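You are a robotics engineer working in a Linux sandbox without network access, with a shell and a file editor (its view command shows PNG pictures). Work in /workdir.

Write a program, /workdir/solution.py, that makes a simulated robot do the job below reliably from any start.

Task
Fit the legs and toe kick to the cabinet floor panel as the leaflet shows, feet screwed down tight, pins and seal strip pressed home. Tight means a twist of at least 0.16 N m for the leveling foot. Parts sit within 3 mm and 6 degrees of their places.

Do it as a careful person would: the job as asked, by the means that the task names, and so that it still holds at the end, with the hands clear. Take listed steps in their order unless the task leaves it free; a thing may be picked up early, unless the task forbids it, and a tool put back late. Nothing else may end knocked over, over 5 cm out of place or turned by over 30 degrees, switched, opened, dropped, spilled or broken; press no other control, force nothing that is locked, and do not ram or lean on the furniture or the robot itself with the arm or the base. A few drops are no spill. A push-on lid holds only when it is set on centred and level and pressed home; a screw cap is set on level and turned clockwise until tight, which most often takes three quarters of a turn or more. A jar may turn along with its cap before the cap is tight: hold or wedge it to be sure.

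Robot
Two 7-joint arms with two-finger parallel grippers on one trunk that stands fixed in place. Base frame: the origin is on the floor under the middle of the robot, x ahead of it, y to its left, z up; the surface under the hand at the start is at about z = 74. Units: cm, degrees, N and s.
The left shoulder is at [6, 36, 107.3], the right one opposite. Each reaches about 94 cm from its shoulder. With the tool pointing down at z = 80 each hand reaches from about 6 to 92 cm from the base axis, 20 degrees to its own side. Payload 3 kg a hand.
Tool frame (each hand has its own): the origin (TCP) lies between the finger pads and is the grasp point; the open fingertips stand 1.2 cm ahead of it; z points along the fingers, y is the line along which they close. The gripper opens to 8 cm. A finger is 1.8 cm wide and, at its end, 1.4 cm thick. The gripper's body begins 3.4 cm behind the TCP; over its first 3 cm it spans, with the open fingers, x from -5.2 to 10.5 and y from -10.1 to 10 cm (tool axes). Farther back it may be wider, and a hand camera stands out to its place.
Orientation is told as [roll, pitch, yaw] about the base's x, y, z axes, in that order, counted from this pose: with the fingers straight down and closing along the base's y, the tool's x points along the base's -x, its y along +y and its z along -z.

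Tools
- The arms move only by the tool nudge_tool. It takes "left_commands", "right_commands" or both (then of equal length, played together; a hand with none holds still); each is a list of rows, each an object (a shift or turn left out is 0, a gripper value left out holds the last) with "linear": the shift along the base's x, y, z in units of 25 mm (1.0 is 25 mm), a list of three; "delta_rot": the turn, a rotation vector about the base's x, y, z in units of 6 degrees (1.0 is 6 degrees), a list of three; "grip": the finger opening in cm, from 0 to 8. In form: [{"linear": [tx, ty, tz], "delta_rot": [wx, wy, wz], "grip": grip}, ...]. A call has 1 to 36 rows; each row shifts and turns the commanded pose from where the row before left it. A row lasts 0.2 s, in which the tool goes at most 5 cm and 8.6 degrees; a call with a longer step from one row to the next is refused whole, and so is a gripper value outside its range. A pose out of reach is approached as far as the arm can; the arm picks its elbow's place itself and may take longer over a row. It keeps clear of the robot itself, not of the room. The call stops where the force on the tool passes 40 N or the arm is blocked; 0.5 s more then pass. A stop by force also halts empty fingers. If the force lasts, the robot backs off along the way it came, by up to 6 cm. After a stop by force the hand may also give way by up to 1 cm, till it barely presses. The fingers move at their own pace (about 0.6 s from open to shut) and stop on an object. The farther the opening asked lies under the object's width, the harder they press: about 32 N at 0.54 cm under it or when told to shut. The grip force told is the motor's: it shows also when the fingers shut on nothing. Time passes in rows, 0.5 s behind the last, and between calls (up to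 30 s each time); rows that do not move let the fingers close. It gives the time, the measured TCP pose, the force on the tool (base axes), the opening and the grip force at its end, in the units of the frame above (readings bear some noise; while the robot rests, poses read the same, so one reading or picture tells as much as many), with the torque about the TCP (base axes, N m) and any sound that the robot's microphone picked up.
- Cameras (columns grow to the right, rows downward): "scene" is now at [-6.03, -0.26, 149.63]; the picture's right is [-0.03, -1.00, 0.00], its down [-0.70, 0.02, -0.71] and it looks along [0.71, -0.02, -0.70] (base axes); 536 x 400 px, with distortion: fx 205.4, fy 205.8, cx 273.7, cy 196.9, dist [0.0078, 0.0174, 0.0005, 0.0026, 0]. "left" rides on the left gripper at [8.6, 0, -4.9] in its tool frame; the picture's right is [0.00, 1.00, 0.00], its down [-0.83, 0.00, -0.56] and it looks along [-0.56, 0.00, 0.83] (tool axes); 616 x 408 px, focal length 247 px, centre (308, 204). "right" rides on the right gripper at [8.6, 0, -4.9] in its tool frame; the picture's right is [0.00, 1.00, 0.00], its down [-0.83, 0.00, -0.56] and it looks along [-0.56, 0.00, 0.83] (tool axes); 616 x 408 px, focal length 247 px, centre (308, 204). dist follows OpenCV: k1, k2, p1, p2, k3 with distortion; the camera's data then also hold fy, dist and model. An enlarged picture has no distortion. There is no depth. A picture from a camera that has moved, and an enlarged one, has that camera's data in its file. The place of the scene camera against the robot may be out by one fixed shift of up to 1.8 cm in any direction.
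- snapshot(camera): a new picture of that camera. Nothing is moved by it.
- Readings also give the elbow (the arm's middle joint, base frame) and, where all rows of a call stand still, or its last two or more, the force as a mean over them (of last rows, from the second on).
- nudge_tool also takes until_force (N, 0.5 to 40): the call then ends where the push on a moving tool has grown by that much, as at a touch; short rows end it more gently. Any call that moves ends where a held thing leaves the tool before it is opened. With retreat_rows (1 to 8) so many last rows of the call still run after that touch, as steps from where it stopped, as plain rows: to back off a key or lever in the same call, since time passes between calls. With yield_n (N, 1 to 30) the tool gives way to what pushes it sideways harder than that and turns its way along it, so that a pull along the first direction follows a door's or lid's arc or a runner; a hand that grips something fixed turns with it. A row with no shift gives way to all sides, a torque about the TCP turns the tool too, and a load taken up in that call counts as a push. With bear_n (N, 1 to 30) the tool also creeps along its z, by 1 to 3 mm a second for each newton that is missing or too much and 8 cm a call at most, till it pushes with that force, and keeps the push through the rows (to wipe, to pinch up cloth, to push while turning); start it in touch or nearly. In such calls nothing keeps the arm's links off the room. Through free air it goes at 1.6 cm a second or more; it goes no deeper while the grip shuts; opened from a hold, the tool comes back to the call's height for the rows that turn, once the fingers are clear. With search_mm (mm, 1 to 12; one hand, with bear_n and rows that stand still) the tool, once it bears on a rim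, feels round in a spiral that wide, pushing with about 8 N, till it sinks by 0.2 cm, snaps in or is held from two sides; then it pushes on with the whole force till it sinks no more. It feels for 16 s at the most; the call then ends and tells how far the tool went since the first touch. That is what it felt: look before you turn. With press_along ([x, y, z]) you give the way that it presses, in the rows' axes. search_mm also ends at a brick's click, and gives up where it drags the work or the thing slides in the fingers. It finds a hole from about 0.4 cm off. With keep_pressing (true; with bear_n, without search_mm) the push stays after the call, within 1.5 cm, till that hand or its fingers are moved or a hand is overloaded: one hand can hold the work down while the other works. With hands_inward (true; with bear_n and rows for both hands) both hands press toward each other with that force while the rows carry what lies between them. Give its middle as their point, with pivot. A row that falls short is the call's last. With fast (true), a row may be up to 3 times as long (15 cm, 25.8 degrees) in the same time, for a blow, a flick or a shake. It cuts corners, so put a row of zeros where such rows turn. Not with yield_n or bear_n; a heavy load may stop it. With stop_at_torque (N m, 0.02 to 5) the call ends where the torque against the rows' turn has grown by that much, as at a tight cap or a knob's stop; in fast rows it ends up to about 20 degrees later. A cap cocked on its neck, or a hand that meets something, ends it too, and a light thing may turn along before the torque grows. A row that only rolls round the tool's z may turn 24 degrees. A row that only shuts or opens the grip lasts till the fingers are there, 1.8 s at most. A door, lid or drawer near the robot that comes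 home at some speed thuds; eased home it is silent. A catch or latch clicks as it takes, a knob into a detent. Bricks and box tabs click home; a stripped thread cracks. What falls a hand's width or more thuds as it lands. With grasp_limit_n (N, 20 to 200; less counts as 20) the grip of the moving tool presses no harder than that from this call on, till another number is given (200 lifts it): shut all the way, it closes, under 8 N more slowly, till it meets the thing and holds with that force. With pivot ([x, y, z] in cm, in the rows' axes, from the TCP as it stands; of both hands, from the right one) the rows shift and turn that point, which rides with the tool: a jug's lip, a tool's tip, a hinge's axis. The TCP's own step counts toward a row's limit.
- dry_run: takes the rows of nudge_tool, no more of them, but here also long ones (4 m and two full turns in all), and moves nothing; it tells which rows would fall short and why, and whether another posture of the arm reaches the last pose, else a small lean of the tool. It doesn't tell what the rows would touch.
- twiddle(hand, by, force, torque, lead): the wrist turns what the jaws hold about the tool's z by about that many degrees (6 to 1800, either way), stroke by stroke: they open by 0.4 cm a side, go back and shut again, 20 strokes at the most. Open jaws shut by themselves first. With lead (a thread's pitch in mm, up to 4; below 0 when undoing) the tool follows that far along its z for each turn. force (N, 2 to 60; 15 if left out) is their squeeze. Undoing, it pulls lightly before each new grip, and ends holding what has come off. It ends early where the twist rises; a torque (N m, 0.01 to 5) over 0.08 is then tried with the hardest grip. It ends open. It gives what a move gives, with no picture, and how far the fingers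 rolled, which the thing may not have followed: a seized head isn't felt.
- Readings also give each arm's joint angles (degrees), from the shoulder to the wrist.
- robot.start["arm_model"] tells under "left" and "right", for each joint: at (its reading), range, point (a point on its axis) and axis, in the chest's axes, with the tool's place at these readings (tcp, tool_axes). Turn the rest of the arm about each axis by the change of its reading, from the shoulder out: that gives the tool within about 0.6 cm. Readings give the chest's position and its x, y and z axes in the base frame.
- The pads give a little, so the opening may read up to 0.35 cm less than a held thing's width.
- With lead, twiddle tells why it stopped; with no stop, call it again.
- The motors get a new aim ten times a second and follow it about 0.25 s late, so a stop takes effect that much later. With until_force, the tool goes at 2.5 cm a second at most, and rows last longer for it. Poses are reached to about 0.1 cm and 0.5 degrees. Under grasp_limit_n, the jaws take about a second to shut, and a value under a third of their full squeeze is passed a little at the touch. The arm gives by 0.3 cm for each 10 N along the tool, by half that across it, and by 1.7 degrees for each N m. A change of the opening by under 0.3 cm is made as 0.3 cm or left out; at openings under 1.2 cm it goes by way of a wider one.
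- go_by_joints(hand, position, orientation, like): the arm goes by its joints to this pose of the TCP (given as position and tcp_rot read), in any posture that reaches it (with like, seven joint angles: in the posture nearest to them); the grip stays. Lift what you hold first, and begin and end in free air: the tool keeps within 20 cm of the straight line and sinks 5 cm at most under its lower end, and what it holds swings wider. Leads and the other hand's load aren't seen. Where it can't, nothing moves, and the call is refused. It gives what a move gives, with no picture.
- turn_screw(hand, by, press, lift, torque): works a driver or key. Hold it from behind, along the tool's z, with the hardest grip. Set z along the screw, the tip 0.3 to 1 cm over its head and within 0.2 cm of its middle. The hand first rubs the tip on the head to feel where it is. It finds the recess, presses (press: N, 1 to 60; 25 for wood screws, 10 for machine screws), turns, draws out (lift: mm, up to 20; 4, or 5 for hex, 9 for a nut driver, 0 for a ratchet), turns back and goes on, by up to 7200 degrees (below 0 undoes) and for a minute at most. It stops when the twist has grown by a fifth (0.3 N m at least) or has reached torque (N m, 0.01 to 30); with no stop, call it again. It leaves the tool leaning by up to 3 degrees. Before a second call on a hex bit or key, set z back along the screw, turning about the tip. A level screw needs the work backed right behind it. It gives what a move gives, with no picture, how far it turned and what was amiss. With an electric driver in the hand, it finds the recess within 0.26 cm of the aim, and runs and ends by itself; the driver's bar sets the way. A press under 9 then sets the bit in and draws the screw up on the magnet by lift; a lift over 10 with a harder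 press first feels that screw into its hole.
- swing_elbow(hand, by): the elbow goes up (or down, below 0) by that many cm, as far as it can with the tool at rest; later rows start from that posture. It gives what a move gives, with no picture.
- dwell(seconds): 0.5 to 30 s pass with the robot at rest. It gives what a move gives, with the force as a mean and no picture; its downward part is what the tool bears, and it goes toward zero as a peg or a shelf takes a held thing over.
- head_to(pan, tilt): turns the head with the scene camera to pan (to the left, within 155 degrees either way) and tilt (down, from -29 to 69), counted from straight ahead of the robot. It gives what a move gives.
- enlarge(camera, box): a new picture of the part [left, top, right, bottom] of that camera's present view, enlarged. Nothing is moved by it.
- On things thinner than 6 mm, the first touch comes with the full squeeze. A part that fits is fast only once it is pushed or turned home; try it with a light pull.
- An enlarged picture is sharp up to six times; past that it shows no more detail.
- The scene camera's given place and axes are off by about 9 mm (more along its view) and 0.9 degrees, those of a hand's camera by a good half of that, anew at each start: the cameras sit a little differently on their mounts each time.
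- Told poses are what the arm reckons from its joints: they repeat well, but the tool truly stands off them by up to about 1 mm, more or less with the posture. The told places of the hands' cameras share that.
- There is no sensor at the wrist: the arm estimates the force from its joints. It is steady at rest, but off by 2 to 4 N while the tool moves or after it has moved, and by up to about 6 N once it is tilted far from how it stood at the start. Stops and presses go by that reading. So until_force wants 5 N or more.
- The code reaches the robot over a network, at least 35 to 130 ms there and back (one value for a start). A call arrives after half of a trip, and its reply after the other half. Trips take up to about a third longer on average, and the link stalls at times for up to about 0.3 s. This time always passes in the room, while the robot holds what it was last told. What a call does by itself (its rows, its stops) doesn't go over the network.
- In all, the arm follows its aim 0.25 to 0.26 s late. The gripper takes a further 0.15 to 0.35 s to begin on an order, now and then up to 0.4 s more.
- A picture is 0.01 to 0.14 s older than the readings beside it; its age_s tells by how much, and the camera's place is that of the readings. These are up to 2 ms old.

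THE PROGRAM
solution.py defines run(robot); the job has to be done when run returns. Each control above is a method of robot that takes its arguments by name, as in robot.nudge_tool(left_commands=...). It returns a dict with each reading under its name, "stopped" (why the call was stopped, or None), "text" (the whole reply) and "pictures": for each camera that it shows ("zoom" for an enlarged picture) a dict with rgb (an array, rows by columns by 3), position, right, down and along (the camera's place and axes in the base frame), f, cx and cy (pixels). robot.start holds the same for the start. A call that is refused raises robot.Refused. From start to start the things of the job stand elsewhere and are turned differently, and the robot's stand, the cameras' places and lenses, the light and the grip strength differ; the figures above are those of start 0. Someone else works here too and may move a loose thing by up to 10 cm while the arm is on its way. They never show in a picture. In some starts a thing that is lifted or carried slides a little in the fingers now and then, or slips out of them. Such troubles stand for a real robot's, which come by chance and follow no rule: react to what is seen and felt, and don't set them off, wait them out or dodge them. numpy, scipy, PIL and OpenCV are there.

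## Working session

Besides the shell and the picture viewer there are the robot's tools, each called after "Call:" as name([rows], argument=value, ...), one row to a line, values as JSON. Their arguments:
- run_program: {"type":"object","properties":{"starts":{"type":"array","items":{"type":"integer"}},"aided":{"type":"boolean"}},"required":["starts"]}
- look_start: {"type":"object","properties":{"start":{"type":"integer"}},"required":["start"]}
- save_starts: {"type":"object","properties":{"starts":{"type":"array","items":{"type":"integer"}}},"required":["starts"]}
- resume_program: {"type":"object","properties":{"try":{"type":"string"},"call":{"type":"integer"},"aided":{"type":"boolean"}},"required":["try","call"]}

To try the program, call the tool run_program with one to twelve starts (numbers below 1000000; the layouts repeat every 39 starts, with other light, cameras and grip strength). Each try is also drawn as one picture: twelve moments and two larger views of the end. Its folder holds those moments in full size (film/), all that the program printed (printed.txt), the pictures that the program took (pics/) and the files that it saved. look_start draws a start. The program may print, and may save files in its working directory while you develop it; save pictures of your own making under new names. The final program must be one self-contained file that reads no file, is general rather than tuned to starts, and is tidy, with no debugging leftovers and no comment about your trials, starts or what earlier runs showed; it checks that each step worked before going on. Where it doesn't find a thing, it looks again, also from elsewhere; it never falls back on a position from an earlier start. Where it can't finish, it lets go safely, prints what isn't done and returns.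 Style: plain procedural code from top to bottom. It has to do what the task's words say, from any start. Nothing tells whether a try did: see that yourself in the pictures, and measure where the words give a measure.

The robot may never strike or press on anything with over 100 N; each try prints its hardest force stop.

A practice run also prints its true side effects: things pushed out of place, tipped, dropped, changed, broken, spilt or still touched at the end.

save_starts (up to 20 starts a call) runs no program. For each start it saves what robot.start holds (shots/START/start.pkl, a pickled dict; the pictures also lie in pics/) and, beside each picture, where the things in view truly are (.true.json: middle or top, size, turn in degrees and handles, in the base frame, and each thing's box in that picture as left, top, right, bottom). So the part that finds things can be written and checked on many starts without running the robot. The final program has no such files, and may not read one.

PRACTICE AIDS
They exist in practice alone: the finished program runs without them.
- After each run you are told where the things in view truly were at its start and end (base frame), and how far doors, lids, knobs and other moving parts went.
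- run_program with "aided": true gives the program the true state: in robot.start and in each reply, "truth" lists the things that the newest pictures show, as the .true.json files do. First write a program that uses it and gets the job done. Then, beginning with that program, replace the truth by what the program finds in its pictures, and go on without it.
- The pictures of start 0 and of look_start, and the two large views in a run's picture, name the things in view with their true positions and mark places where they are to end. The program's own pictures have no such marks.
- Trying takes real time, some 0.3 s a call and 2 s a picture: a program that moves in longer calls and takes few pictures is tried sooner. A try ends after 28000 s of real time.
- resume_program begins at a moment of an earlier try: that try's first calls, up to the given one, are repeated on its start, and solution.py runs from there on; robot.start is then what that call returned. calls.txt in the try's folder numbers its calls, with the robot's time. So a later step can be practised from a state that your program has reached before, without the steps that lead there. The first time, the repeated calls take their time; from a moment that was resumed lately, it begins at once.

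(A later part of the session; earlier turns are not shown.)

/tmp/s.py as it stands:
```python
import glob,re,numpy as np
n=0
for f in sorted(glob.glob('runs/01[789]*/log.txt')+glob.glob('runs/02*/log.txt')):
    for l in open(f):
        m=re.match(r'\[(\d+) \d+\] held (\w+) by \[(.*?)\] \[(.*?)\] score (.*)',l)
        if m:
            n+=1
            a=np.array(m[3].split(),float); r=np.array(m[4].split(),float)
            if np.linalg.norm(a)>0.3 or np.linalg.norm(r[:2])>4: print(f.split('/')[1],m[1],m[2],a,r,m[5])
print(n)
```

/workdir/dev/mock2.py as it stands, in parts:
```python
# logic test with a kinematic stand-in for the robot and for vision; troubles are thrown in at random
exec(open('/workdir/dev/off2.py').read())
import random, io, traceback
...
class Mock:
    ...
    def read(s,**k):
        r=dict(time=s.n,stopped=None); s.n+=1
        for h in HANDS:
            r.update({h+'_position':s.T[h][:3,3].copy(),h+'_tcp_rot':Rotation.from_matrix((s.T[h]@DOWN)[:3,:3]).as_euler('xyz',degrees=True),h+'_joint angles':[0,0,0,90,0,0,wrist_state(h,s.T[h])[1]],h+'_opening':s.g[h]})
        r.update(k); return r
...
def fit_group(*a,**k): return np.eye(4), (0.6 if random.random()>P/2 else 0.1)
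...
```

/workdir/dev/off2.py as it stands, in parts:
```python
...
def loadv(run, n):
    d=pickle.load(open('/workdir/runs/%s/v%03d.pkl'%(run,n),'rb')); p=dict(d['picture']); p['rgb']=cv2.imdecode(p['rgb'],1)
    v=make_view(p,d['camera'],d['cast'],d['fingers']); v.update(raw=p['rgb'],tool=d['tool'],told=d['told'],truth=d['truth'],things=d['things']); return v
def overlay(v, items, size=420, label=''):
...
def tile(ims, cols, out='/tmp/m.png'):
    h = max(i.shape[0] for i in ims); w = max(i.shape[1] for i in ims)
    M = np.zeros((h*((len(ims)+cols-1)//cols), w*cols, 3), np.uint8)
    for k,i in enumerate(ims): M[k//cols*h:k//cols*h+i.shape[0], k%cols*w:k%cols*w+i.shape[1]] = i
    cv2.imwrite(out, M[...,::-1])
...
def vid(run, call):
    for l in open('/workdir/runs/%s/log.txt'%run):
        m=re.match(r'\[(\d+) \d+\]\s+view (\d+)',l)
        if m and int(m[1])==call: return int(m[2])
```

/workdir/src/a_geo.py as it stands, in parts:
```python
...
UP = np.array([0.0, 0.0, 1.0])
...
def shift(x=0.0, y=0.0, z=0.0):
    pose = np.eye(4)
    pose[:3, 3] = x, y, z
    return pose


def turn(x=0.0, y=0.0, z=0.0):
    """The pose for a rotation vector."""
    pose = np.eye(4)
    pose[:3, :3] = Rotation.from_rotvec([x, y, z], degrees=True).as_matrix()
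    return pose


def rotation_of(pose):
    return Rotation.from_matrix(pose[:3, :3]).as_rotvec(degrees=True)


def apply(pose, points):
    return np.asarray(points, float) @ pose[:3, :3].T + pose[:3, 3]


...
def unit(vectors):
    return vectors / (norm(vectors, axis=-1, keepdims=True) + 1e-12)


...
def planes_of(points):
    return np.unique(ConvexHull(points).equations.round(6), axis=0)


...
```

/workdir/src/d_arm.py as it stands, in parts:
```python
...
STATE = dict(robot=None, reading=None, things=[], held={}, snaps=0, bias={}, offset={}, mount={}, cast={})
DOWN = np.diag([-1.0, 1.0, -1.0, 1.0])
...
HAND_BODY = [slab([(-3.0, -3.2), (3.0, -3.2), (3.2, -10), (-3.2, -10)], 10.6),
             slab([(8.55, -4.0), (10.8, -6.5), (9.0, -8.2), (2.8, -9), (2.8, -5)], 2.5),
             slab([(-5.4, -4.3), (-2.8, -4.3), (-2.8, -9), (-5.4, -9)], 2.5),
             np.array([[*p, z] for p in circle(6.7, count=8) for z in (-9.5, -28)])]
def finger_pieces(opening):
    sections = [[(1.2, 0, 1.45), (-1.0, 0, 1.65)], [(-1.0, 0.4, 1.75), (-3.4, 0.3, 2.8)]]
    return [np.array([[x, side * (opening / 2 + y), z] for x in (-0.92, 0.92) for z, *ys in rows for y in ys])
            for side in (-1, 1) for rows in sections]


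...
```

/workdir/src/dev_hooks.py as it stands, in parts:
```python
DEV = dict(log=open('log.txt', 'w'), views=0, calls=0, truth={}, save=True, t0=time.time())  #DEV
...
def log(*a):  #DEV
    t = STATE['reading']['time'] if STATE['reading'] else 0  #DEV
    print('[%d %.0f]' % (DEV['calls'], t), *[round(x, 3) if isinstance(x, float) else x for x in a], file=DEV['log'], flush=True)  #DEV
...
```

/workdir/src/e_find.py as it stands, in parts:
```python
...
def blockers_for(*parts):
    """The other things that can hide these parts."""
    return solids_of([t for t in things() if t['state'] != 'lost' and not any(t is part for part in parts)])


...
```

View /tmp/m.png

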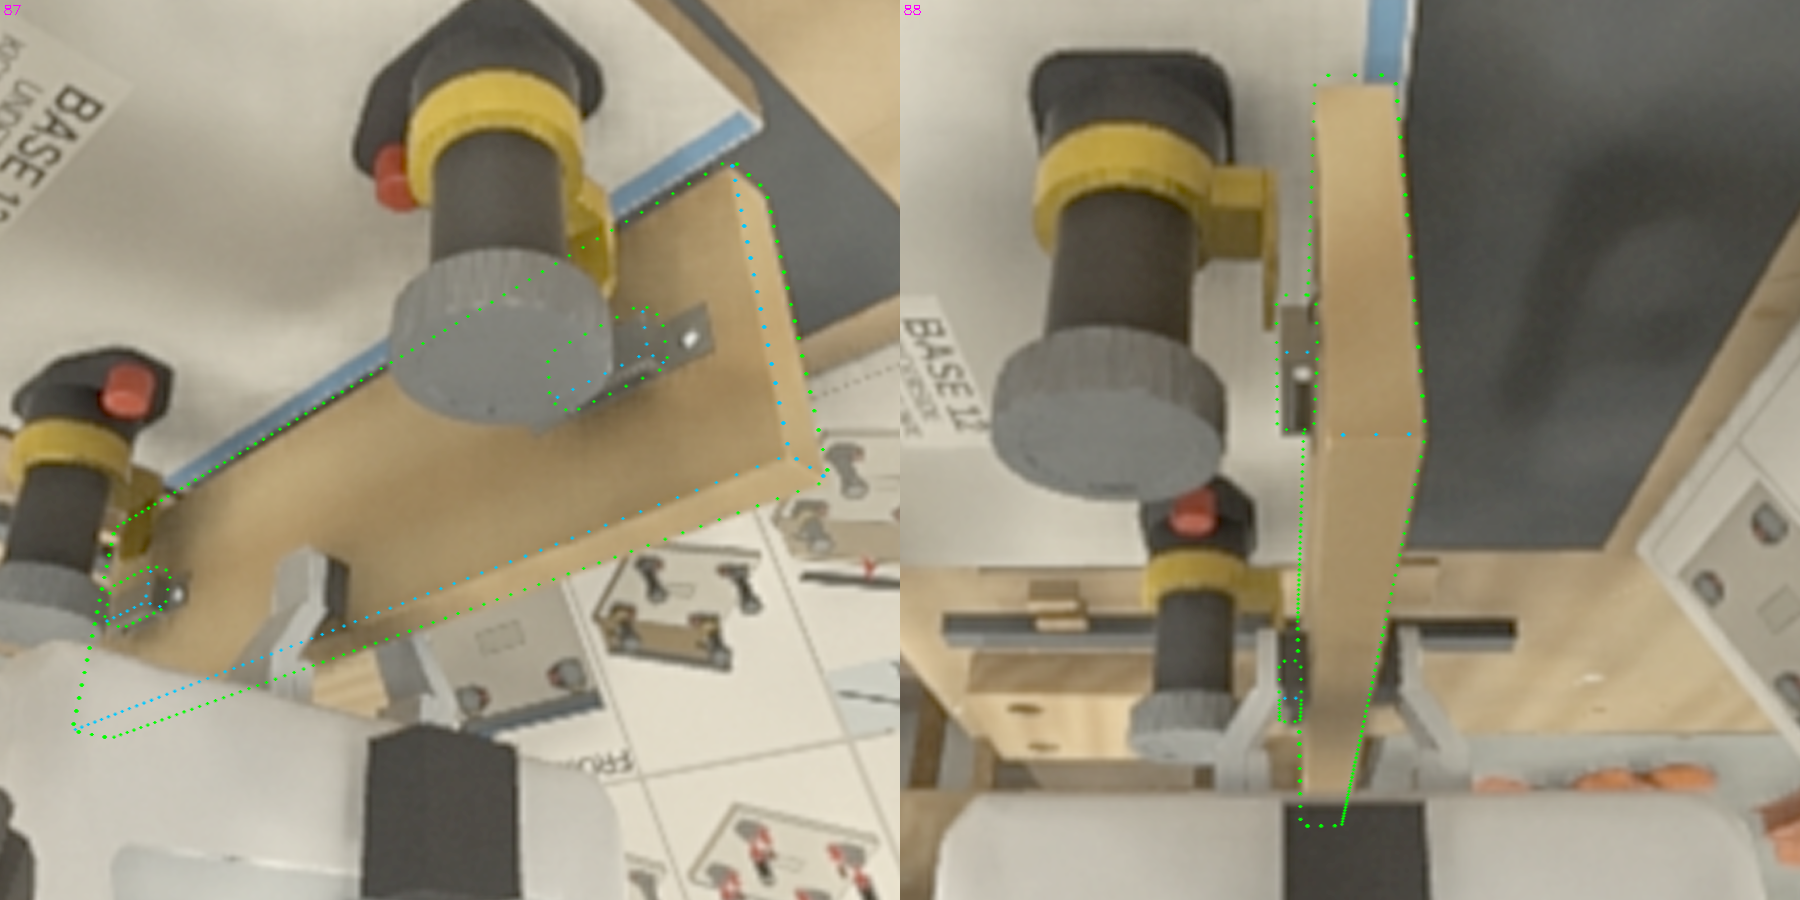

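```bash
cd /workdir; cat src/b_vis.py
```

```text
# ---------------------------------------------------------------- pictures

def make_view(picture, camera, cast, fingers):
    """A picture with its camera's pose, its colours relative to white, and the fingers that hide things in it."""
    rgb = (picture['rgb'] / cast).astype(np.float32)
    soft = cv2.GaussianBlur(rgb, (0, 0), 0.7)
    white = np.clip(np.percentile(soft.mean(2), 95), 0.9, 1.5)
    total = soft.sum(2) + 0.12 * white
    return dict(rgb=rgb / white, light=soft.mean(2) / white, red=(soft[..., 0] - soft[..., 1]) / total,
                yellow=(soft[..., 1] - soft[..., 2]) / total, camera=camera, f=picture['f'],
                centre=np.array([picture['cx'], picture['cy']]) - 0.5, fingers=fingers,
                blockers=[planes_of(corners) for corners in fingers], cache={})


def project(view, points):
    d = (points - view['camera'][:3, 3]) @ view['camera'][:3, :3]
    return view['centre'] + view['f'] * d[..., :2] / np.maximum(d[..., 2:], 0.5)


def onto_plane(view, pixels, z):
    rays = np.c_[(pixels - view['centre']) / view['f'], np.ones(len(pixels))] @ view['camera'][:3, :3].T
    return view['camera'][:3, 3] + rays * (z - view['camera'][2, 3]) / np.minimum(rays[:, 2:], -1e-3)


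def in_picture(view, pixels, border=3):
    height, width = view['light'].shape
    return ((pixels > border) & (pixels < [width - 1 - border, height - 1 - border])).all(-1)


def sample(image, pixels):
    return map_coordinates(image, [pixels[..., 1], pixels[..., 0]], order=1, mode='nearest')


def colour_map(view, colour):
    """How well each pixel agrees with a colour, from 0 to 1."""
    if colour not in view['cache']:
        light, red, yellow = view['light'], view['red'], view['yellow']
        plain = expit((0.045 - abs(red)) / 0.008) * expit((0.055 - abs(yellow)) / 0.01)
        view['cache'][colour] = {
            'black': lambda: plain * expit((0.5 - light) / 0.04),
            'rubber': lambda: plain * expit((0.8 - light) / 0.05),
            'grey': lambda: plain * expit((light - 0.2) / 0.03) * expit((0.9 - light) / 0.04),
            'white': lambda: plain * expit((light - 0.45) / 0.05),
            'red': lambda: expit((red - 0.17) / 0.025),
            'yellow': lambda: expit((yellow - 0.19) / 0.02) * expit((0.22 - red) / 0.02),
            'wood': lambda: expit((red - 0.025) / 0.008) * expit((yellow - 0.03) / 0.01),
        }[colour]()
    return view['cache'][colour]


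def hidden(points, eye, solids):
    """Which points lie in or behind one of the convex solids, seen from the eye."""
    result = np.zeros(len(points), bool)
    for planes in solids:
        height = points @ planes[:, :3].T + planes[:, 3] + 0.02
        rate = (eye - points) @ planes[:, :3].T
        crossing = -height / np.where(abs(rate) < 1e-9, 1e-9, rate)
        enter = np.where(rate < 0, crossing, 0).max(1)
        leave = np.where(rate >= 0, crossing, 1).min(1)
        result |= np.maximum(enter, 0) < np.minimum(leave, 1)
    return result


def placed_solids(solids, pose):
    return [planes @ inv(pose) for planes in solids]


def in_the_way(model, pose, eye, blockers):
    """The solids of those blockers (middle, radius, solids) that lie near the line of sight to a model."""
    sight = apply(pose, model['middle']) - eye
    return [planes for middle, radius, solids in blockers for planes in solids
            if norm(eye + sight * np.clip((middle - eye) @ sight / (sight @ sight), 0, 1) - middle)
            < radius + model['radius']]


def contour(model, pose, view, blockers=()):
    """The model's edges that show in a view: points, pixels, normals, weights, and which are its outline."""
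    edges = model['edges']
    eye = apply(inv(pose), view['camera'][:3, 3])
    sight = unit(eye - edges[:, :3])
    first, second = (sight * edges[:, 6:9]).sum(1), (sight * edges[:, 9:12]).sum(1)
    rim = (first > 0) != (second > 0)
    keep = np.flatnonzero(rim | ((np.minimum(first, second) > 0.2) & (edges[:, 13] > 0)))
    keep = keep[~hidden(edges[keep, :3], eye, model['solids'])]
    edges, rim = edges[keep], rim[keep]
    points = apply(pose, edges[:, :3])
    pixels = project(view, points)
    tangent = (project(view, apply(pose, edges[:, :3] + 0.01 * edges[:, 3:6])) - pixels) / 0.01
    outward = project(view, apply(pose, edges[:, :3] + 0.01 * (edges[:, 6:9] + edges[:, 9:12]))) - pixels
    normal = unit(tangent[:, ::-1] * [1, -1])
    normal *= np.where((normal * outward).sum(1) < 0, -1, 1)[:, None]
    weight = np.minimum(norm(tangent, axis=1) * edges[:, 12] / 4, 1.0)
    keep = in_picture(view, pixels) & ((points - view['camera'][:3, 3]) @ view['camera'][:3, 2] > 2)
    keep[keep] = ~hidden(points[keep], view['camera'][:3, 3],
                         view['blockers'] + in_the_way(model, pose, view['camera'][:3, 3], blockers))
    return points[keep], pixels[keep], normal[keep], weight[keep], rim[keep]


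# In pixels: the spacing of samples across an edge, an edge's scatter, and how far a whole outline may be swollen.
STEP, EDGE_NOISE, SWELL = 0.5, 0.4, 0.3
GAMMA = 2.2


def edge_profiles(view, colour, pixels, normal, rim, span):
    """Edge strength (0 to 1) at peaks along each normal, and each peak's exact offset in pixels."""
    offsets = STEP * np.arange(-span - 6, span + 7)
    lines = pixels[:, None] + offsets[:, None] * normal[:, None]
    across = normal[:, None, ::-1] * [1, -1]
    values = np.stack([sum(sample(view['rgb'][..., c], lines + k * across) for k in (-1.2, 0, 1.2)) / 3
                       for c in range(3)], -1)
    slope = norm(gaussian_filter1d(values ** GAMMA, 1.5, axis=1, order=1), axis=2) / STEP / np.sqrt(3)
    shade = gaussian_filter1d((values ** GAMMA).mean(2), 1.5, axis=1) ** (1 / GAMMA) + 0.01
    level = (0.006 + 0.022 * shade) * GAMMA * shade ** (GAMMA - 1)
    a, b, c = slope[:, 5:-7], slope[:, 6:-6], slope[:, 7:-5]
    strength = ((b >= a) & (b > c)) * b ** 2 / (b ** 2 + level[:, 6:-6] ** 2)
    inside = sample(colour_map(view, colour), lines[:, 2:-10])
    strength *= np.where(rim[:, None], 0.25 + 0.75 * inside, 1.0)
    return strength, offsets[6:-6] + STEP * np.clip(0.5 * (a - c) / np.minimum(a - 2 * b + c, -1e-9), -0.5, 0.5)


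def about(pivot, twist):
    """The motion for a shift and a turn about a point."""
    return shift(*(pivot + twist[:3])) @ turn(*twist[3:]) @ shift(*-pivot)


def measure_edges(group, motion, pivot, views, reach):
    """Edge profiles of the moved group in all views, with how each edge goes in the picture for a further twist."""
    parts = []
    for (kind, pose, blockers), view in product(group, views):
        points, pixels, normal, weight, rim = contour(MODELS[kind], motion @ pose, view, blockers)
        pull = np.stack([((project(view, points + 0.01 * axis) - pixels) * normal).sum(1) / 0.01
                         for axis in np.eye(3)], 1)
        rates = np.c_[pull, np.radians(np.cross(points - apply(motion, pivot), pull))]
        parts.append((view, MODELS[kind]['colour'], pixels, normal, rim, weight, rates))
    rim, weight, rates = (np.concatenate([part[k] for part in parts]) for k in (4, 5, 6))
    span = int(np.clip(norm(rates * reach, axis=1).max(initial=0) + 3, 3, 40) / STEP)
    strength, offset = map(np.vstack, zip(*(edge_profiles(*part[:5], span) for part in parts)))
    return strength, offset, rates, weight * np.where(rim, 1.0, 0.6), rim, span


SCATTER = np.random.default_rng(0).normal(size=(1200, 6))


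def fit_group(group, pivot, views, doubt, axes=np.eye(3)):
    """Fits things (kind, pose, blockers) that move as one to the edges in the views.

    doubt tells how far off they may be: three shifts and three turns about the pivot, along the given axes.
    Gives the motion that puts them right, and the share of their edges that were found.
    """
    frame = np.kron(np.eye(2), axes) * np.maximum(doubt, 1e-4)
    strength, _, rates, weight, _, span = measure_edges(group, np.eye(4), pivot, views, 2.5 * norm(frame, axis=1))
    if weight.sum() < 4:
        return np.eye(4), 0.0
    rates = rates @ frame / STEP
    starts = np.arange(len(weight)) * (2 * span + 1)
    best = np.zeros(6)
    for scale in (1.0, 0.5, 0.25, 0.1):
        blur = max(1.2, 0.3 * scale * np.median(norm(rates, axis=1)))
        soft = gaussian_filter1d(maximum_filter1d(strength, 2 * int(blur) + 1, axis=1), blur / 2, axis=1)
        trials = np.vstack([best, best + scale * SCATTER])
        found = [soft.take(np.clip(batch @ rates.T + span + 0.5, 0, 2 * span).astype(int) + starts) @ weight
                 for batch in np.array_split(trials, 20)]
        best = trials[(np.concatenate(found) / weight.sum() - 0.004 * (trials ** 2).sum(1)).argmax()]
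    for width in (1.5, 1.0, 0.7):
        strength, offset, rates, weight, rim, _ = measure_edges(group, about(pivot, frame @ best), pivot, views, 0)
        if weight.sum() < 4:
            return np.eye(4), 0.0
        rates, change = np.c_[rates @ frame, SWELL * rim], np.zeros(7)
        for _ in range(4):
            agree = strength * np.exp(-0.5 * ((offset - (rates @ change)[:, None]) / width) ** 2)
            rows = np.arange(len(weight)), agree.argmax(1)
            trust = weight * agree[rows] / EDGE_NOISE ** 2
            change = np.linalg.solve(rates.T * trust @ rates + np.eye(7),
                                     rates.T * trust @ offset[rows] - np.r_[best, 0])
        best = best + change[:6]
    return about(pivot, frame @ best), weight @ agree[rows] / weight.sum()


def refit_group(group, pivot, views, doubt, starts, enough=1.0, axes=np.eye(3)):
    """Like fit_group; if the score is not enough, it also fits from other starts (a change and a doubt)."""
    motion, score = fit_group(group, pivot, views, doubt, axes)
    for change, doubt in starts if score < enough else []:
        moved = [(kind, change @ pose, blockers) for kind, pose, blockers in group]
        further, other = fit_group(moved, apply(change, pivot), views, doubt, axes)
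        if other - 0.03 > score:
            motion, score = further @ change, other - 0.03
    return motion, score


def fit(kind, pose, views, doubt, blockers=(), centre=None):
    """Fits one thing, turning it about a point of its own (its middle if none is given); gives pose and score."""
    pivot = apply(pose, MODELS[kind]['middle'] if centre is None else centre)
    motion, score = fit_group([(kind, pose, blockers)], pivot, views, doubt)
    return motion @ pose, score


def edge_weight(kind, pose, views, blockers):
    return sum(contour(MODELS[kind], pose, view, blockers)[3].sum() for view in views)


def most_telling(kind, fits, views, blockers, chance):
    """Of rival fits (pose, score), the one that explains the most edges beyond chance; the first is preferred."""
    explained = [(score - chance) * edge_weight(kind, pose, views, blockers) for pose, score in fits]
    explained[0] *= 1.03
    return fits[np.argmax(explained)]


def fit_closely(kind, pose, views, doubt, blockers=(), centre=None):
    """Like fit, but also tries the part slid along or spun round, and takes what explains the most edges."""
    first = fit(kind, pose, views, doubt, blockers, centre)
    if kind in LONG:
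        changes = [shift(y=slide) for slide in np.arange(-12, 12.1, 0.75) if slide]
        doubt = [0.25, 0.25, 0.05, 0.2, 0.2, 0.3]
    else:
        changes = [turn(z=yaw) for yaw in range(8, SYMMETRY[kind], 8)]
    return most_telling(kind, [first] + [fit(kind, first[0] @ change, views, doubt, blockers, centre)
                                         for change in changes], views, blockers, 0.12)
```

```bash
cd /workdir; cat > /tmp/b.py <<'E'
exec(open('/workdir/dev/off2.py').read())
DEV['log']=open('/dev/null','w')
import glob
def case(run):
    L=open('/workdir/runs/%s/log.txt'%run).read().splitlines()
    idx=[i for i,l in enumerate(L) if 'held board by' in l]
    if not idx: return
    i=idx[-1]
    vs=[int(re.search(r'view (\d+)',l)[1]) for l in L[:i] if re.search(r'\]\s+view \d+',l)][-2:]
    mv=[l for l in L[:i] if re.search(r'\.\s+r ',l)][-1]
    nums=[np.array(x.split(),float) for x in re.findall(r'\[([-0-9. ]+)\]',mv)[1:3]]
    views=[loadv(run,n) for n in vs]
    th=views[-1]['things']
    STATE['things']=[dict(t,missed=[],barred=[]) for t in th]
    b=[t for t in STATE['things'] if t['kind']=='board'][0]
    return views,b,shift(*nums[0])@turn(z=nums[1][2])@turn(y=nums[1][1])@turn(x=nums[1][0])
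if __name__=='__main__':
  for run in sorted(os.path.basename(p) for p in glob.glob('/workdir/runs/02[5-8]_*')):
    c=case(run)
    if not c: continue
    views,b,T=c
    pads=T[:3,3]-[0,0,0.5]
    ax=b['pose'][:3,:3]
    out=[]
    for d in ([0.6,1.0,0.8,4,2,2.8],[0.15,0.25,0.2,1.0,.5,0.7],[0.07,0.4,0.3,1.5,.5,0.4]):
        m,s=fit_group([('board',b['pose'],blockers_for(b))],pads,views,np.array(d),ax)
        out.append('%s %s %.2f'%((apply(m,pads)-pads).round(2),rotation_of(m).round(1),s))
    print(run[4:],' | '.join(out).replace('  ',' '))
E
python3 /tmp/b.py
```

```text
start170 [ 0.04 -0.06 0.13] [-0.3 -0.4 0.5] 0.58 | [ 0.05 -0.06 0.13] [-0.3 -0.4 0.5] 0.58 | [ 0.04 -0.06 0.13] [-0.3 -0.4 0.5] 0.58
start171 [ 0.05 -0.21 0.06] [-0.2 -0.3 0.4] 0.58 | [ 0.05 -0.21 0.06] [-0.2 -0.2 0.4] 0.58 | [ 0.05 -0.21 0.06] [-0.2 -0.2 0.4] 0.58
start172 [-0.06 -0.13 0.08] [-0.2 -0.  0.4] 0.65 | [-0.06 -0.13 0.08] [-0.2 -0.  0.4] 0.65 | [-0.06 -0.13 0.08] [-0.2 -0.  0.4] 0.65
start174 [ 0.03 -0.14 0.06] [-0.1 0.1 0.5] 0.60 | [ 0.03 -0.14 0.06] [-0.1 0.1 0.5] 0.60 | [ 0.03 -0.14 0.06] [-0.1 0.1 0.5] 0.60
start176 [ 0.  -0.02 0.09] [-0.2 -0.4 -0.1] 0.56 | [-0.  -0.01 0.09] [-0.2 -0.4 -0.1] 0.56 | [-0.  -0.01 0.09] [-0.2 -0.4 -0.1] 0.56
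start177 [ 0.12 -0.22 0.11] [-0.1 -0.2 0.8] 0.55 | [ 0.13 -0.22 0.11] [-0.1 -0.2 0.8] 0.56 | [ 0.11 -0.22 0.12] [-0.1 -0.2 0.7] 0.56
start178 [ 0.06 -0.11 0.19] [-0.2 -0.1 0.4] 0.66 | [ 0.06 -0.11 0.18] [-0.2 -0.1 0.4] 0.66 | [ 0.07 -0.11 0.19] [-0.2 -0.1 0.4] 0.66
start179 [0.06 0.07 0.13] [-0.3 -0.1 0.5] 0.63 | [0.06 0.07 0.13] [-0.3 -0.1 0.5] 0.63 | [0.06 0.07 0.13] [-0.3 -0.1 0.5] 0.63
start180 [ 0.  -0.04 0.09] [ 0. -0.4 0.2] 0.68 | [ 0.  -0.04 0.09] [ 0. -0.4 0.2] 0.68 | [ 0.  -0.04 0.09] [ 0. -0.4 0.2] 0.67
start181 [-0.03 -0.27 0.11] [ 0.1 -0.5 -0. ] 0.67 | [-0.03 -0.27 0.11] [ 0.1 -0.5 -0. ] 0.67 | [-0.03 -0.27 0.11] [ 0.1 -0.5 -0. ] 0.67
start196 [-0.01 -0.11 0.15] [-0.1 -0.3 0.1] 0.67 | [-0.01 -0.11 0.15] [-0.1 -0.3 0.1] 0.67 | [-0.02 -0.11 0.15] [-0.1 -0.3 0.1] 0.67
start197 [ 0.04 -0.05 0.2 ] [-0. -0.7 -0. ] 0.60 | [ 0.04 -0.05 0.19] [-0. -0.6 -0. ] 0.60 | [ 0.04 -0.05 0.2 ] [-0. -0.6 -0. ] 0.60
start198 [ 0.12 -0.12 0.04] [ 0.2 -0.1 0.8] 0.59 | [ 0.1 -0.12 0.06] [ 0.1 -0.2 0.7] 0.59 | [ 0.1 -0.12 0.05] [ 0.1 -0.2 0.7] 0.59
start199 [ 0.01 -0.21 0.15] [ 0. -0.1 0.6] 0.63 | [ 0.01 -0.21 0.15] [ 0. -0.1 0.6] 0.63 | [ 0.01 -0.21 0.15] [ 0. -0.1 0.6] 0.63
start200 [ 0.07 -0.05 0.11] [-0.2 0.  0.3] 0.66 | [ 0.07 -0.05 0.1 ] [-0.2 0.  0.3] 0.66 | [ 0.07 -0.05 0.11] [-0.2 0.  0.3] 0.66
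start201 [ 0.15 -0.11 0.04] [-0.1 0.2 0.9] 0.60 | [ 0.15 -0.11 0.04] [-0.1 0.2 0.9] 0.60 | [ 0.15 -0.1  0.04] [-0.1 0.2 0.8] 0.60
start202 [-0.01 -0.04 0.15] [ 0. -0.5 0. ] 0.62 | [-0.01 -0.04 0.15] [ 0. -0.5 0. ] 0.62 | [-0.01 -0.04 0.15] [ 0. -0.5 0. ] 0.62
start203 [-0.03 -0.19 0.09] [-0.2 -0.  0.4] 0.58 | [-0.03 -0.19 0.09] [-0.2 -0.  0.4] 0.58 | [-0.03 -0.19 0.09] [-0.2 -0.  0.4] 0.58
start204 [-0.01 -0.08 0.19] [-0.3 -0.4 0.2] 0.53 | [-0.01 -0.08 0.19] [-0.3 -0.4 0.2] 0.53 | [-0.01 -0.08 0.19] [-0.3 -0.4 0.2] 0.53
start195 [0.02 0.01 0.13] [-0.1 -0.3 0.1] 0.63 | [0.02 0.01 0.13] [-0.1 -0.3 0.1] 0.63 | [0.02 0.01 0.13] [-0.1 -0.3 0.1] 0.63
start205 [ 0.06 -0.23 0.08] [-0.1 0.2 0.2] 0.58 | [ 0.06 -0.23 0.08] [-0.1 0.2 0.2] 0.58 | [ 0.06 -0.23 0.08] [-0.1 0.2 0.2] 0.58
start206 [-0.07 -0.24 0. ] [-0.1 0.2 0.6] 0.61 | [-0.07 -0.24 0. ] [-0.1 0.2 0.6] 0.61 | [-0.07 -0.24 0. ] [-0.1 0.2 0.6] 0.61
start207 [ 0.08 -0.18 0.12] [-0.3 0.1 0.4] 0.61 | [ 0.08 -0.18 0.12] [-0.3 0.1 0.4] 0.61 | [ 0.07 -0.18 0.12] [-0.3 0.1 0.4] 0.61
start208 [ 0.05 -0.06 0.2 ] [-0.5 -0.3 0.2] 0.59 | [ 0.05 -0.06 0.2 ] [-0.5 -0.3 0.2] 0.59 | [ 0.05 -0.06 0.2 ] [-0.5 -0.3 0.2] 0.59
start209 [ 0.02 -0.12 0.13] [ 0. -0.6 0.3] 0.62 | [ 0.03 -0.12 0.12] [ 0. -0.5 0.3] 0.62 | [ 0.02 -0.12 0.13] [ 0. -0.6 0.3] 0.62
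start210 [ 0.07 -0.1  0.08] [0. 0.1 0.3] 0.61 | [ 0.07 -0.1  0.08] [0. 0.1 0.3] 0.61 | [ 0.07 -0.09 0.08] [0. 0.1 0.3] 0.61
start211 [ 0.01 -0.08 0.09] [-0. -0.1 0.2] 0.62 | [ 0.01 -0.08 0.09] [-0. -0.1 0.2] 0.62 | [ 0.01 -0.08 0.09] [-0. -0.1 0.2] 0.62
start213 [ 0.15 -0.01 0.18] [-0.2 -0.6 0.4] 0.61 | [ 0.15 -0.01 0.18] [-0.2 -0.5 0.4] 0.61 | [ 0.15 -0.01 0.19] [-0.2 -0.6 0.4] 0.61
start214 [ 0.04 -0.29 0.11] [-0.2 -0.2 0.3] 0.60 | [ 0.04 -0.29 0.11] [-0.2 -0.2 0.3] 0.60 | [ 0.04 -0.29 0.11] [-0.2 -0.2 0.3] 0.60
```

```bash
cd /workdir; cat src/d_arm.py; grep -n "def blockers_for" -A16 src/*.py
```

```text
# ---------------------------------------------------------------- the hands and the room round them

STATE = dict(robot=None, reading=None, things=[], held={}, snaps=0, bias={}, offset={}, mount={}, cast={})
DOWN = np.diag([-1.0, 1.0, -1.0, 1.0])
MOUNT = np.array([[0, -0.8266, -0.5628, 8.6], [1, 0, 0, 0], [0, -0.5628, 0.8266, -4.9], [0, 0, 0, 1]])
SIDE, OTHER = dict(left=1, right=-1), dict(left='right', right='left')


def slab(outline, half_width):
    return np.array([[x, y, z] for x, z in outline for y in (-half_width, half_width)], float)


# The hand's body, camera, rear box and wrist in the tool frame, each a little larger than it is.
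HAND_BODY = [slab([(-3.0, -3.2), (3.0, -3.2), (3.2, -10), (-3.2, -10)], 10.6),
             slab([(8.55, -4.0), (10.8, -6.5), (9.0, -8.2), (2.8, -9), (2.8, -5)], 2.5),
             slab([(-5.4, -4.3), (-2.8, -4.3), (-2.8, -9), (-5.4, -9)], 2.5),
             np.array([[*p, z] for p in circle(6.7, count=8) for z in (-9.5, -28)])]


def finger_pieces(opening):
    sections = [[(1.2, 0, 1.45), (-1.0, 0, 1.65)], [(-1.0, 0.4, 1.75), (-3.4, 0.3, 2.8)]]
    return [np.array([[x, side * (opening / 2 + y), z] for x in (-0.92, 0.92) for z, *ys in rows for y in ys])
            for side in (-1, 1) for rows in sections]


def surface_of(corners, spacing):
    """Points spread over those faces of a convex piece of the hand that are not turned to the arm."""
    hull = ConvexHull(corners)
    shares = sorted(((i, j, 24 - i - j) for i in range(25) for j in range(25 - i)), key=np.count_nonzero)
    points = np.einsum('sk,tkd->std', shares, corners[hull.simplices[hull.equations[:, 2] > -0.8]]).reshape(-1, 3) / 24
    return points[np.unique((points / spacing).round(), axis=0, return_index=True)[1]]


BODY_POINTS = np.vstack([surface_of(corners, spacing) for corners, spacing in zip(HAND_BODY, (1.0, 1.0, 1.0, 2.5))])
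FINGER_POINTS = np.vstack([surface_of(corners, 0.45) for corners in finger_pieces(1.0)])


def finger_points(opening):
    return FINGER_POINTS + np.multiply.outer((opening - 1) / 2, np.sign(FINGER_POINTS) * [0, 1, 0])


def things(kind=None, **features):
    return [t for t in STATE['things']
            if kind in (None, t['kind']) and all(t.get(name) == value for name, value in features.items())]


def middle_of(thing):
    return apply(thing['pose'], MODELS[thing['kind']]['middle'])


def others(*left_out):
    """All things that stand on the bench, but for those named."""
    return [t for t in things() if t['state'] not in ('held', 'lost') and not any(t is u for u in left_out)]


def solids_of(standing):
    return [(middle_of(t), MODELS[t['kind']]['radius'], placed_solids(MODELS[t['kind']]['solids'], t['pose']))
            for t in standing]


# The map of the bench: the size of a cell, the place of the first, their number, and safety margins in cells.
CELL, FIRST_CELL, CELLS, MARGINS = 0.15, np.array([35.0, -66.0]), (600, 880), (1, 3, 6, 9)


def cells_of(points):
    return tuple(((points[..., k] - FIRST_CELL[k]) / CELL + 0.5).astype(int).clip(0, CELLS[k] - 1) for k in (0, 1))


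def room_of(standing, margins=MARGINS):
    """Maps of how high the bench and these things on it stand, with the things widened by each margin."""
    heights = np.full(CELLS, TABLE, np.float32)
    for thing in standing:
        model = MODELS[thing['kind']]
        for corners, planes in zip(model['pieces'], placed_solids(model['solids'], thing['pose'])):
            box = tuple(slice(cells.min(), cells.max() + 1) for cells in cells_of(apply(thing['pose'], corners)))
            points, upper = FIRST_CELL + CELL * np.moveaxis(np.mgrid[box], 0, -1), planes[:, 2] > -1e-6
            z = -(points @ planes[:, :2].T + planes[:, 3]) / np.where(abs(planes[:, 2]) < 1e-6, 1e-6, planes[:, 2])
            top = z[..., upper].min(-1)
            heights[box] = np.maximum(heights[box], np.where(top > z[..., ~upper].max(-1), top, 0))
    return np.array([cv2.dilate(heights, cv2.getStructuringElement(cv2.MORPH_ELLIPSE, (2 * k + 1, 2 * k + 1)))
                     for k in margins])


def clearance(poses, points, maps):
    """For each map and pose, how far the points could still sink."""
    points = apply_each(poses, points)
    return (points[..., 2] - maps[(..., *cells_of(points))]).min(-1)


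def hand_clearance(poses, opening, room):
    """The same for a hand, whose body keeps a wider margin than its fingers."""
    return np.minimum(clearance(poses, finger_points(opening), room[:-1]), clearance(poses, BODY_POINTS, room[1:]))


def wrist_state(hand, poses):
    """For a tool pose, or many: how much reach is to spare, and the angle of the last joint."""
    x, y, z = np.einsum('...ij,...i->j...', poses[..., :3, :3], [6.0, 36.0 * SIDE[hand], 107.3] - poses[..., :3, 3])
    return 71.9 - np.hypot(np.hypot(x, y) - 8.8, z + 20.7), wrap(SIDE[hand] * heading([x, y]) + 45) - 45


def within_reach(hand, pose, spare):
    """The pose, drawn toward the shoulder until the arm has this much reach to spare."""
    while wrist_state(hand, pose)[0] < spare and pose[0, 3] > 40:
        pose = shift(*0.2 * unit(np.r_[[6.0, 36.0 * SIDE[hand]] - pose[:2, 3], 0])) @ pose
    return pose


def strain(hand, poses):
    """How near tool poses are to the arm's limits: 0 is easy, and more than 9 cannot be done."""
    reach, roll = wrist_state(hand, poses)
    return (99 * ((reach < 0.15) | (roll < -195) | (roll > 108) | (poses[..., 2, 2] > -0.55))
            + 0.6 * np.maximum(0, 1 - reach / 1.5) + np.maximum(0, abs(roll + 45) - 125) / 40)


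# ---------------------------------------------------------------- moving

def call(name, **arguments):
    reply = getattr(STATE['robot'], name)(**arguments)
    if 'left_position' in reply:
        STATE['reading'] = reply
    STATE['snaps'] += 'snap' in str(reply.get('heard'))
    dev_call(name, arguments, reply)  #DEV
    return reply


def read(hand, what):
    return np.array(STATE['reading'][f'{hand}_{what}'], float)


def tool(hand):
    pose = shift(*(read(hand, 'position') + STATE['bias'][hand] + STATE['offset'][hand]))
    pose[:3, :3] = Rotation.from_euler('xyz', read(hand, 'tcp_rot'), degrees=True).as_matrix()
    return pose @ DOWN


def posture(position, yaw, tilt=(0, 0, 0)):
    """The pose of a tool that points down, is turned by yaw and then leaned by a rotation vector."""
    return shift(*position) @ turn(*tilt) @ turn(z=yaw) @ DOWN


def numbers_of(hand, pose, roll=None):
    """Position, yaw and lean of a tool pose, with the yaw unwound as the last joint's range demands."""
    tilt = unit(np.cross(-UP, pose[:3, 2])) * (180 - lean_of(pose))
    yaw = heading((turn(*-tilt) @ pose @ DOWN)[:3, 0])
    roll = wrist_state(hand, pose)[1] if roll is None else roll
    about = heading(pose[:2, 3] - [6.0, 36.0 * SIDE[hand]]) + SIDE[hand] * roll
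    return np.r_[pose[:3, 3], about + wrap(yaw - about), tilt]


def here(hand):
    return numbers_of(hand, tool(hand), read(hand, 'joint angles')[6])


def between(start, end, pace):
    """Poses from one set of numbers to another, a row apart, starting and ending gently."""
    change = end - start
    length = max(norm(change[:3]) / pace, (abs(change[3]) + norm(change[4:])) / 8, 0.1)
    ease = [1 / 3, 2 / 3] if length > 2 and pace > 1 else []
    shares = np.cumsum([*ease, *np.ones(int(np.ceil(length - len(ease)))), *ease[::-1]])
    return [posture(n[:3], n[3], n[4:]) for n in start + np.outer(shares / shares[-1], change)]


def rows_for(start, poses):
    return [dict(linear=list((b[:3, 3] - a[:3, 3]) / 2.5), delta_rot=list(rotation_of(b @ inv(a)) / 6))
            for a, b in zip([start, *poses], poses)]


def play(hand, rows, **options):
    """Plays rows for one hand and tells why they were stopped, if they were. A lost load raises."""
    start = tool(hand)
    for first in range(0, len(rows), 36):
        stopped = call('nudge_tool', **{f'{hand}_commands': rows[first:first + 36]}, **options)['stopped']
        load = STATE['held'].get(hand)
        if load and ('left the tool' in (stopped or '') or read(hand, 'opening') < load['width'] - 0.6):
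            back = (start - tool(hand))[:3, 3]
            load.update(pose=shift(*unit(back) * min(norm(back) / 2, 6)) @ tool(hand) @ load['grip'], state='lost')
            del STATE['held'][hand]
            raise RuntimeError(f"the {load['kind']} slipped out of the fingers")
        if stopped:
            return stopped
    return None


def glide(hand, target, pace=3.5, grip=None, **options):
    """Goes straight to a pose; pace is in cm a row."""
    start = here(hand)
    end = numbers_of(hand, target)
    if abs(wrap(end[3] - start[3])) < 15:
        end[3] = start[3] + wrap(end[3] - start[3])
    rows = rows_for(tool(hand), [within_reach(hand, pose, 0) for pose in between(start, end, pace)])
    if grip is not None:
        rows[0]['grip'] = grip
    return play(hand, rows, **options)


def error_of(hand, target):
    now = tool(hand)
    return max(norm(target[:3, 3] - now[:3, 3]), 0.2 * norm(rotation_of(target @ inv(now))))


def step_to(hand, target, pace, **options):
    """A short, exact move. Turns smaller than the play in the joints are left out."""
    now = tool(hand)
    if norm(rotation_of(target @ inv(now))) > 0.6:
        return glide(hand, target, pace, **options)
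    count = int(np.ceil(norm(target[:3, 3] - now[:3, 3]) / pace + 1e-6))
    return play(hand, [dict(linear=list((target[:3, 3] - now[:3, 3]) / count / 2.5))] * count, **options)


def settle(hand, target, within):
    """Corrects what is left between the tool and a pose near it."""
    for _ in range(2):
        if error_of(hand, target) > within:
            step_to(hand, target, 1.0)
    return error_of(hand, target) < max(2 * within, 0.3)


def set_grip(hand, opening):
    play(hand, [dict(grip=min(float(opening), 8.0))])
    return float(read(hand, 'opening'))


def travel(hand, target, grip=None):
    """Goes up, across and down to a pose, as low as the things on the bench allow; a load is given room to slide."""
    if wrist_state(hand, target)[0] < -0.1:
        raise RuntimeError(f'the {hand} hand does not reach where it is needed')
    start, end, load = here(hand), numbers_of(hand, target), STATE['held'].get(hand)
    level = max(start[2], end[2], 88 if things(state='lost') and not load else 0)
    across = np.array(between(*(np.r_[n[:2], level, n[3:]] for n in (start, end)), 0.8))
    room = room_of(others(), MARGINS[2:])
    gap = hand_clearance(across, max(read(hand, 'opening'), grip or 0), room).min()
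    if load:
        gap = min(gap, clearance(across @ load['grip'], MODELS[load['kind']]['skin'], room[0]).min() - 1)
    level = max(level, min(level + 0.9 - gap, 104))
    over = [np.r_[n[:2], level, n[3:]] for n in (start, end)]
    legs = [between(a, b, 3.5) for a, b in zip([start, *over], [*over, end]) if norm(a - b) > 0.01]
    rows = rows_for(tool(hand), [within_reach(hand, pose, 0) for pose in sum(legs, [])])
    if grip is not None and rows:
        rows[len(legs[0]) if level > start[2] + 0.01 and len(legs) > 1 else 0]['grip'] = grip
    stopped = play(hand, rows)
    if not settle(hand, target, 0.4):
        raise RuntimeError(f'the {hand} hand did not get where it was sent ({stopped})')


def arm_can(hand, targets):
    """Asks the robot whether the arm can go through these poses from where it is."""
    make_way(hand)
    stops = [here(hand), *(numbers_of(hand, target) for target in targets)]
    numbers = np.vstack([np.linspace(a, b, 9)[1:] for a, b in zip(stops, stops[1:])])
    rows = rows_for(tool(hand), [posture(n[:3], n[3], n[4:]) for n in numbers])
    reply = call('dry_run', **{f'{hand}_commands': rows})
    log('dry', reply['text'])  #DEV
    return f'{hand} hand would fall short' not in reply


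def rest_pose(hand):
    return posture([48, 38 * SIDE[hand], 103], 0)


def unwind(hand):
    """Gives an arm whose elbow has wandered off, or has stretched through, its usual posture again."""
    joints = read(hand, 'joint angles')
    if max(abs(joints[[0, 2]])) > 85 or joints[3] < 27:
        log('unwind', hand, joints)  #DEV
        glide(hand, shift(z=max(97 - tool(hand)[2, 3], 1)) @ tool(hand))
        call('go_by_joints', hand=hand, position=list(rest_pose(hand)[:3, 3]), orientation=[0, 0, 0],
             like=[0, -20, 0, 135, 0, 65, 0])


def withdraw(hand):
    unwind(hand)
    if error_of(hand, rest_pose(hand)) > 3:
        travel(hand, rest_pose(hand))


def make_way(hand):
    """Gets an empty hand ready to work, and the other one out of its way."""
    withdraw(OTHER[hand])
    if hand not in STATE['held']:
        unwind(hand)


# ---------------------------------------------------------------- looking

def camera_of(picture):
    camera = shift(*picture['position'])
    camera[:3, :3] = Rotation.from_matrix(np.array([picture[k] for k in ('right', 'down', 'along')]).T).as_matrix()
    return camera


def look(hand):
    """A view from a hand's camera."""
    picture = call('snapshot', camera=hand)['pictures'][hand]
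    told = camera_of(picture)
    if hand not in STATE['cast']:
        colours = cv2.blur(picture['rgb'], (5, 5)).reshape(-1, 3).astype(float)
        STATE['cast'][hand] = np.median(colours[colours[:, 2] >= np.percentile(colours[:, 2], 88)], 0)
    pose = shift(*STATE['offset'][hand]) @ told @ inv(MOUNT)
    fingers = [apply(pose, corners) for corners in finger_pieces(read(hand, 'opening'))]
    view = make_view(picture, pose @ MOUNT @ STATE['mount'][hand], STATE['cast'][hand], fingers)
    view.update(tool=pose, told=told)
    view['blockers'] += [planes_of(apply(tool(OTHER[hand]), corners))
                         for corners in HAND_BODY + finger_pieces(read(OTHER[hand], 'opening'))]
    for holder, part in STATE['held'].items():
        part['pose'] = tool(holder) @ part['grip']
    dev_view(hand, picture, view)  #DEV
    return view


def viewpoint(hand, point, yaw, pitch, distance):
    """A tool pose from which the camera looks at a point, drawn back as far as the arm's reach demands."""
    pose = posture([0, 0, 0], yaw) @ turn(y=pitch)
    return within_reach(hand, shift(*(point - apply(pose @ MOUNT, [0, 0, distance]))) @ pose, 1.5)
src/e_find.py:58:def blockers_for(*parts):
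src/e_find.py-59-    """The other things that can hide these parts."""
src/e_find.py-60-    return solids_of([t for t in things() if t['state'] != 'lost' and not any(t is part for part in parts)])
src/e_find.py-61-
src/e_find.py-62-
src/e_find.py-63-def overlaps(kind, pose, standing):
src/e_find.py-64-    """Whether a part at this pose would take up room that another part has."""
src/e_find.py-65-    points = apply(pose, 0.8 * MODELS[kind]['skin'] + 0.2 * MODELS[kind]['middle'])
src/e_find.py-66-    return any(((planes[:, :3] @ points.T + planes[:, 3:]).max(0) < 0).mean() > 0.12
src/e_find.py-67-               for t in standing if t['kind'] in GRASPS and t['state'] != 'lost'
src/e_find.py-68-               for planes in placed_solids([planes_of(MODELS[t['kind']]['corners'])], t['pose']))
src/e_find.py-69-
src/e_find.py-70-
src/e_find.py-71-def discover(kind, views, region, poses, wanted, tilt=0.3):
src/e_find.py-72-    """Looks for parts of a kind that are not yet known, and adds up to so many of them."""
src/e_find.py-73-    doubt = [0.25, 0.25, 0.07 + 0.03 * tilt, tilt, tilt, max(min(15 / MODELS[kind]['radius'], 5), tilt)]
src/e_find.py-74-    trials = [pose for pose in guesses(kind, views, region, poses, 60) if not overlaps(kind, pose, things())]
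```

```bash
cd /workdir; cat > /tmp/c.py <<'E'
__name__='x'
exec(open('/tmp/b.py').read())
def full(run):
    c=case(run)
    if not c: return
    views,b,T=c
    T=T@DOWN
    for v in views: v['blockers']+= [planes_of(apply(T,corners)) for corners in HAND_BODY+finger_pieces(1.61)]
    return views,b,T
views,b,T=full('028_start208')
pose=T
sideways, pads = unit(np.cross(pose[:3, 1], UP)), apply(pose, [0, 0, 0.5])
axes=np.c_[sideways, pose[:3, 1], np.cross(sideways, pose[:3, 1])]
ims=[]
for d in ([0.25, 0.15, 0.2, 0.5, 1.0, 0.7],[1,.6,.8,2,4,2.8],[0.25,0.07,0.2,.5,1,.4],[0.25,0.05,0.2,.3,1,.3]):
    m,s=fit_group([('board',b['pose'],blockers_for(b))],pads,views,np.array(d),axes)
    print(d,(apply(m,pads)-pads).round(2),rotation_of(m).round(1),s)
    if len(ims)<2: ims.append(overlay(views[1],[('board',m@b['pose'])],900))
tile(ims,2)
E
python3 /tmp/c.py
```

```text
[0.25, 0.15, 0.2, 0.5, 1.0, 0.7] [-0.25 -0.06  0.25] [-0.6 -0.2 -0.9] 0.6457402731746289
[1, 0.6, 0.8, 2, 4, 2.8] [ 0.07 -0.06  0.19] [-0.4 -0.3  0.3] 0.7211303951971088
[0.25, 0.07, 0.2, 0.5, 1, 0.4] [ 0.06 -0.06  0.2 ] [-0.5 -0.3  0.2] 0.7214866745869475
[0.25, 0.05, 0.2, 0.3, 1, 0.3] [ 0.06 -0.06  0.2 ] [-0.5 -0.3  0.2] 0.7244883976352426
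```

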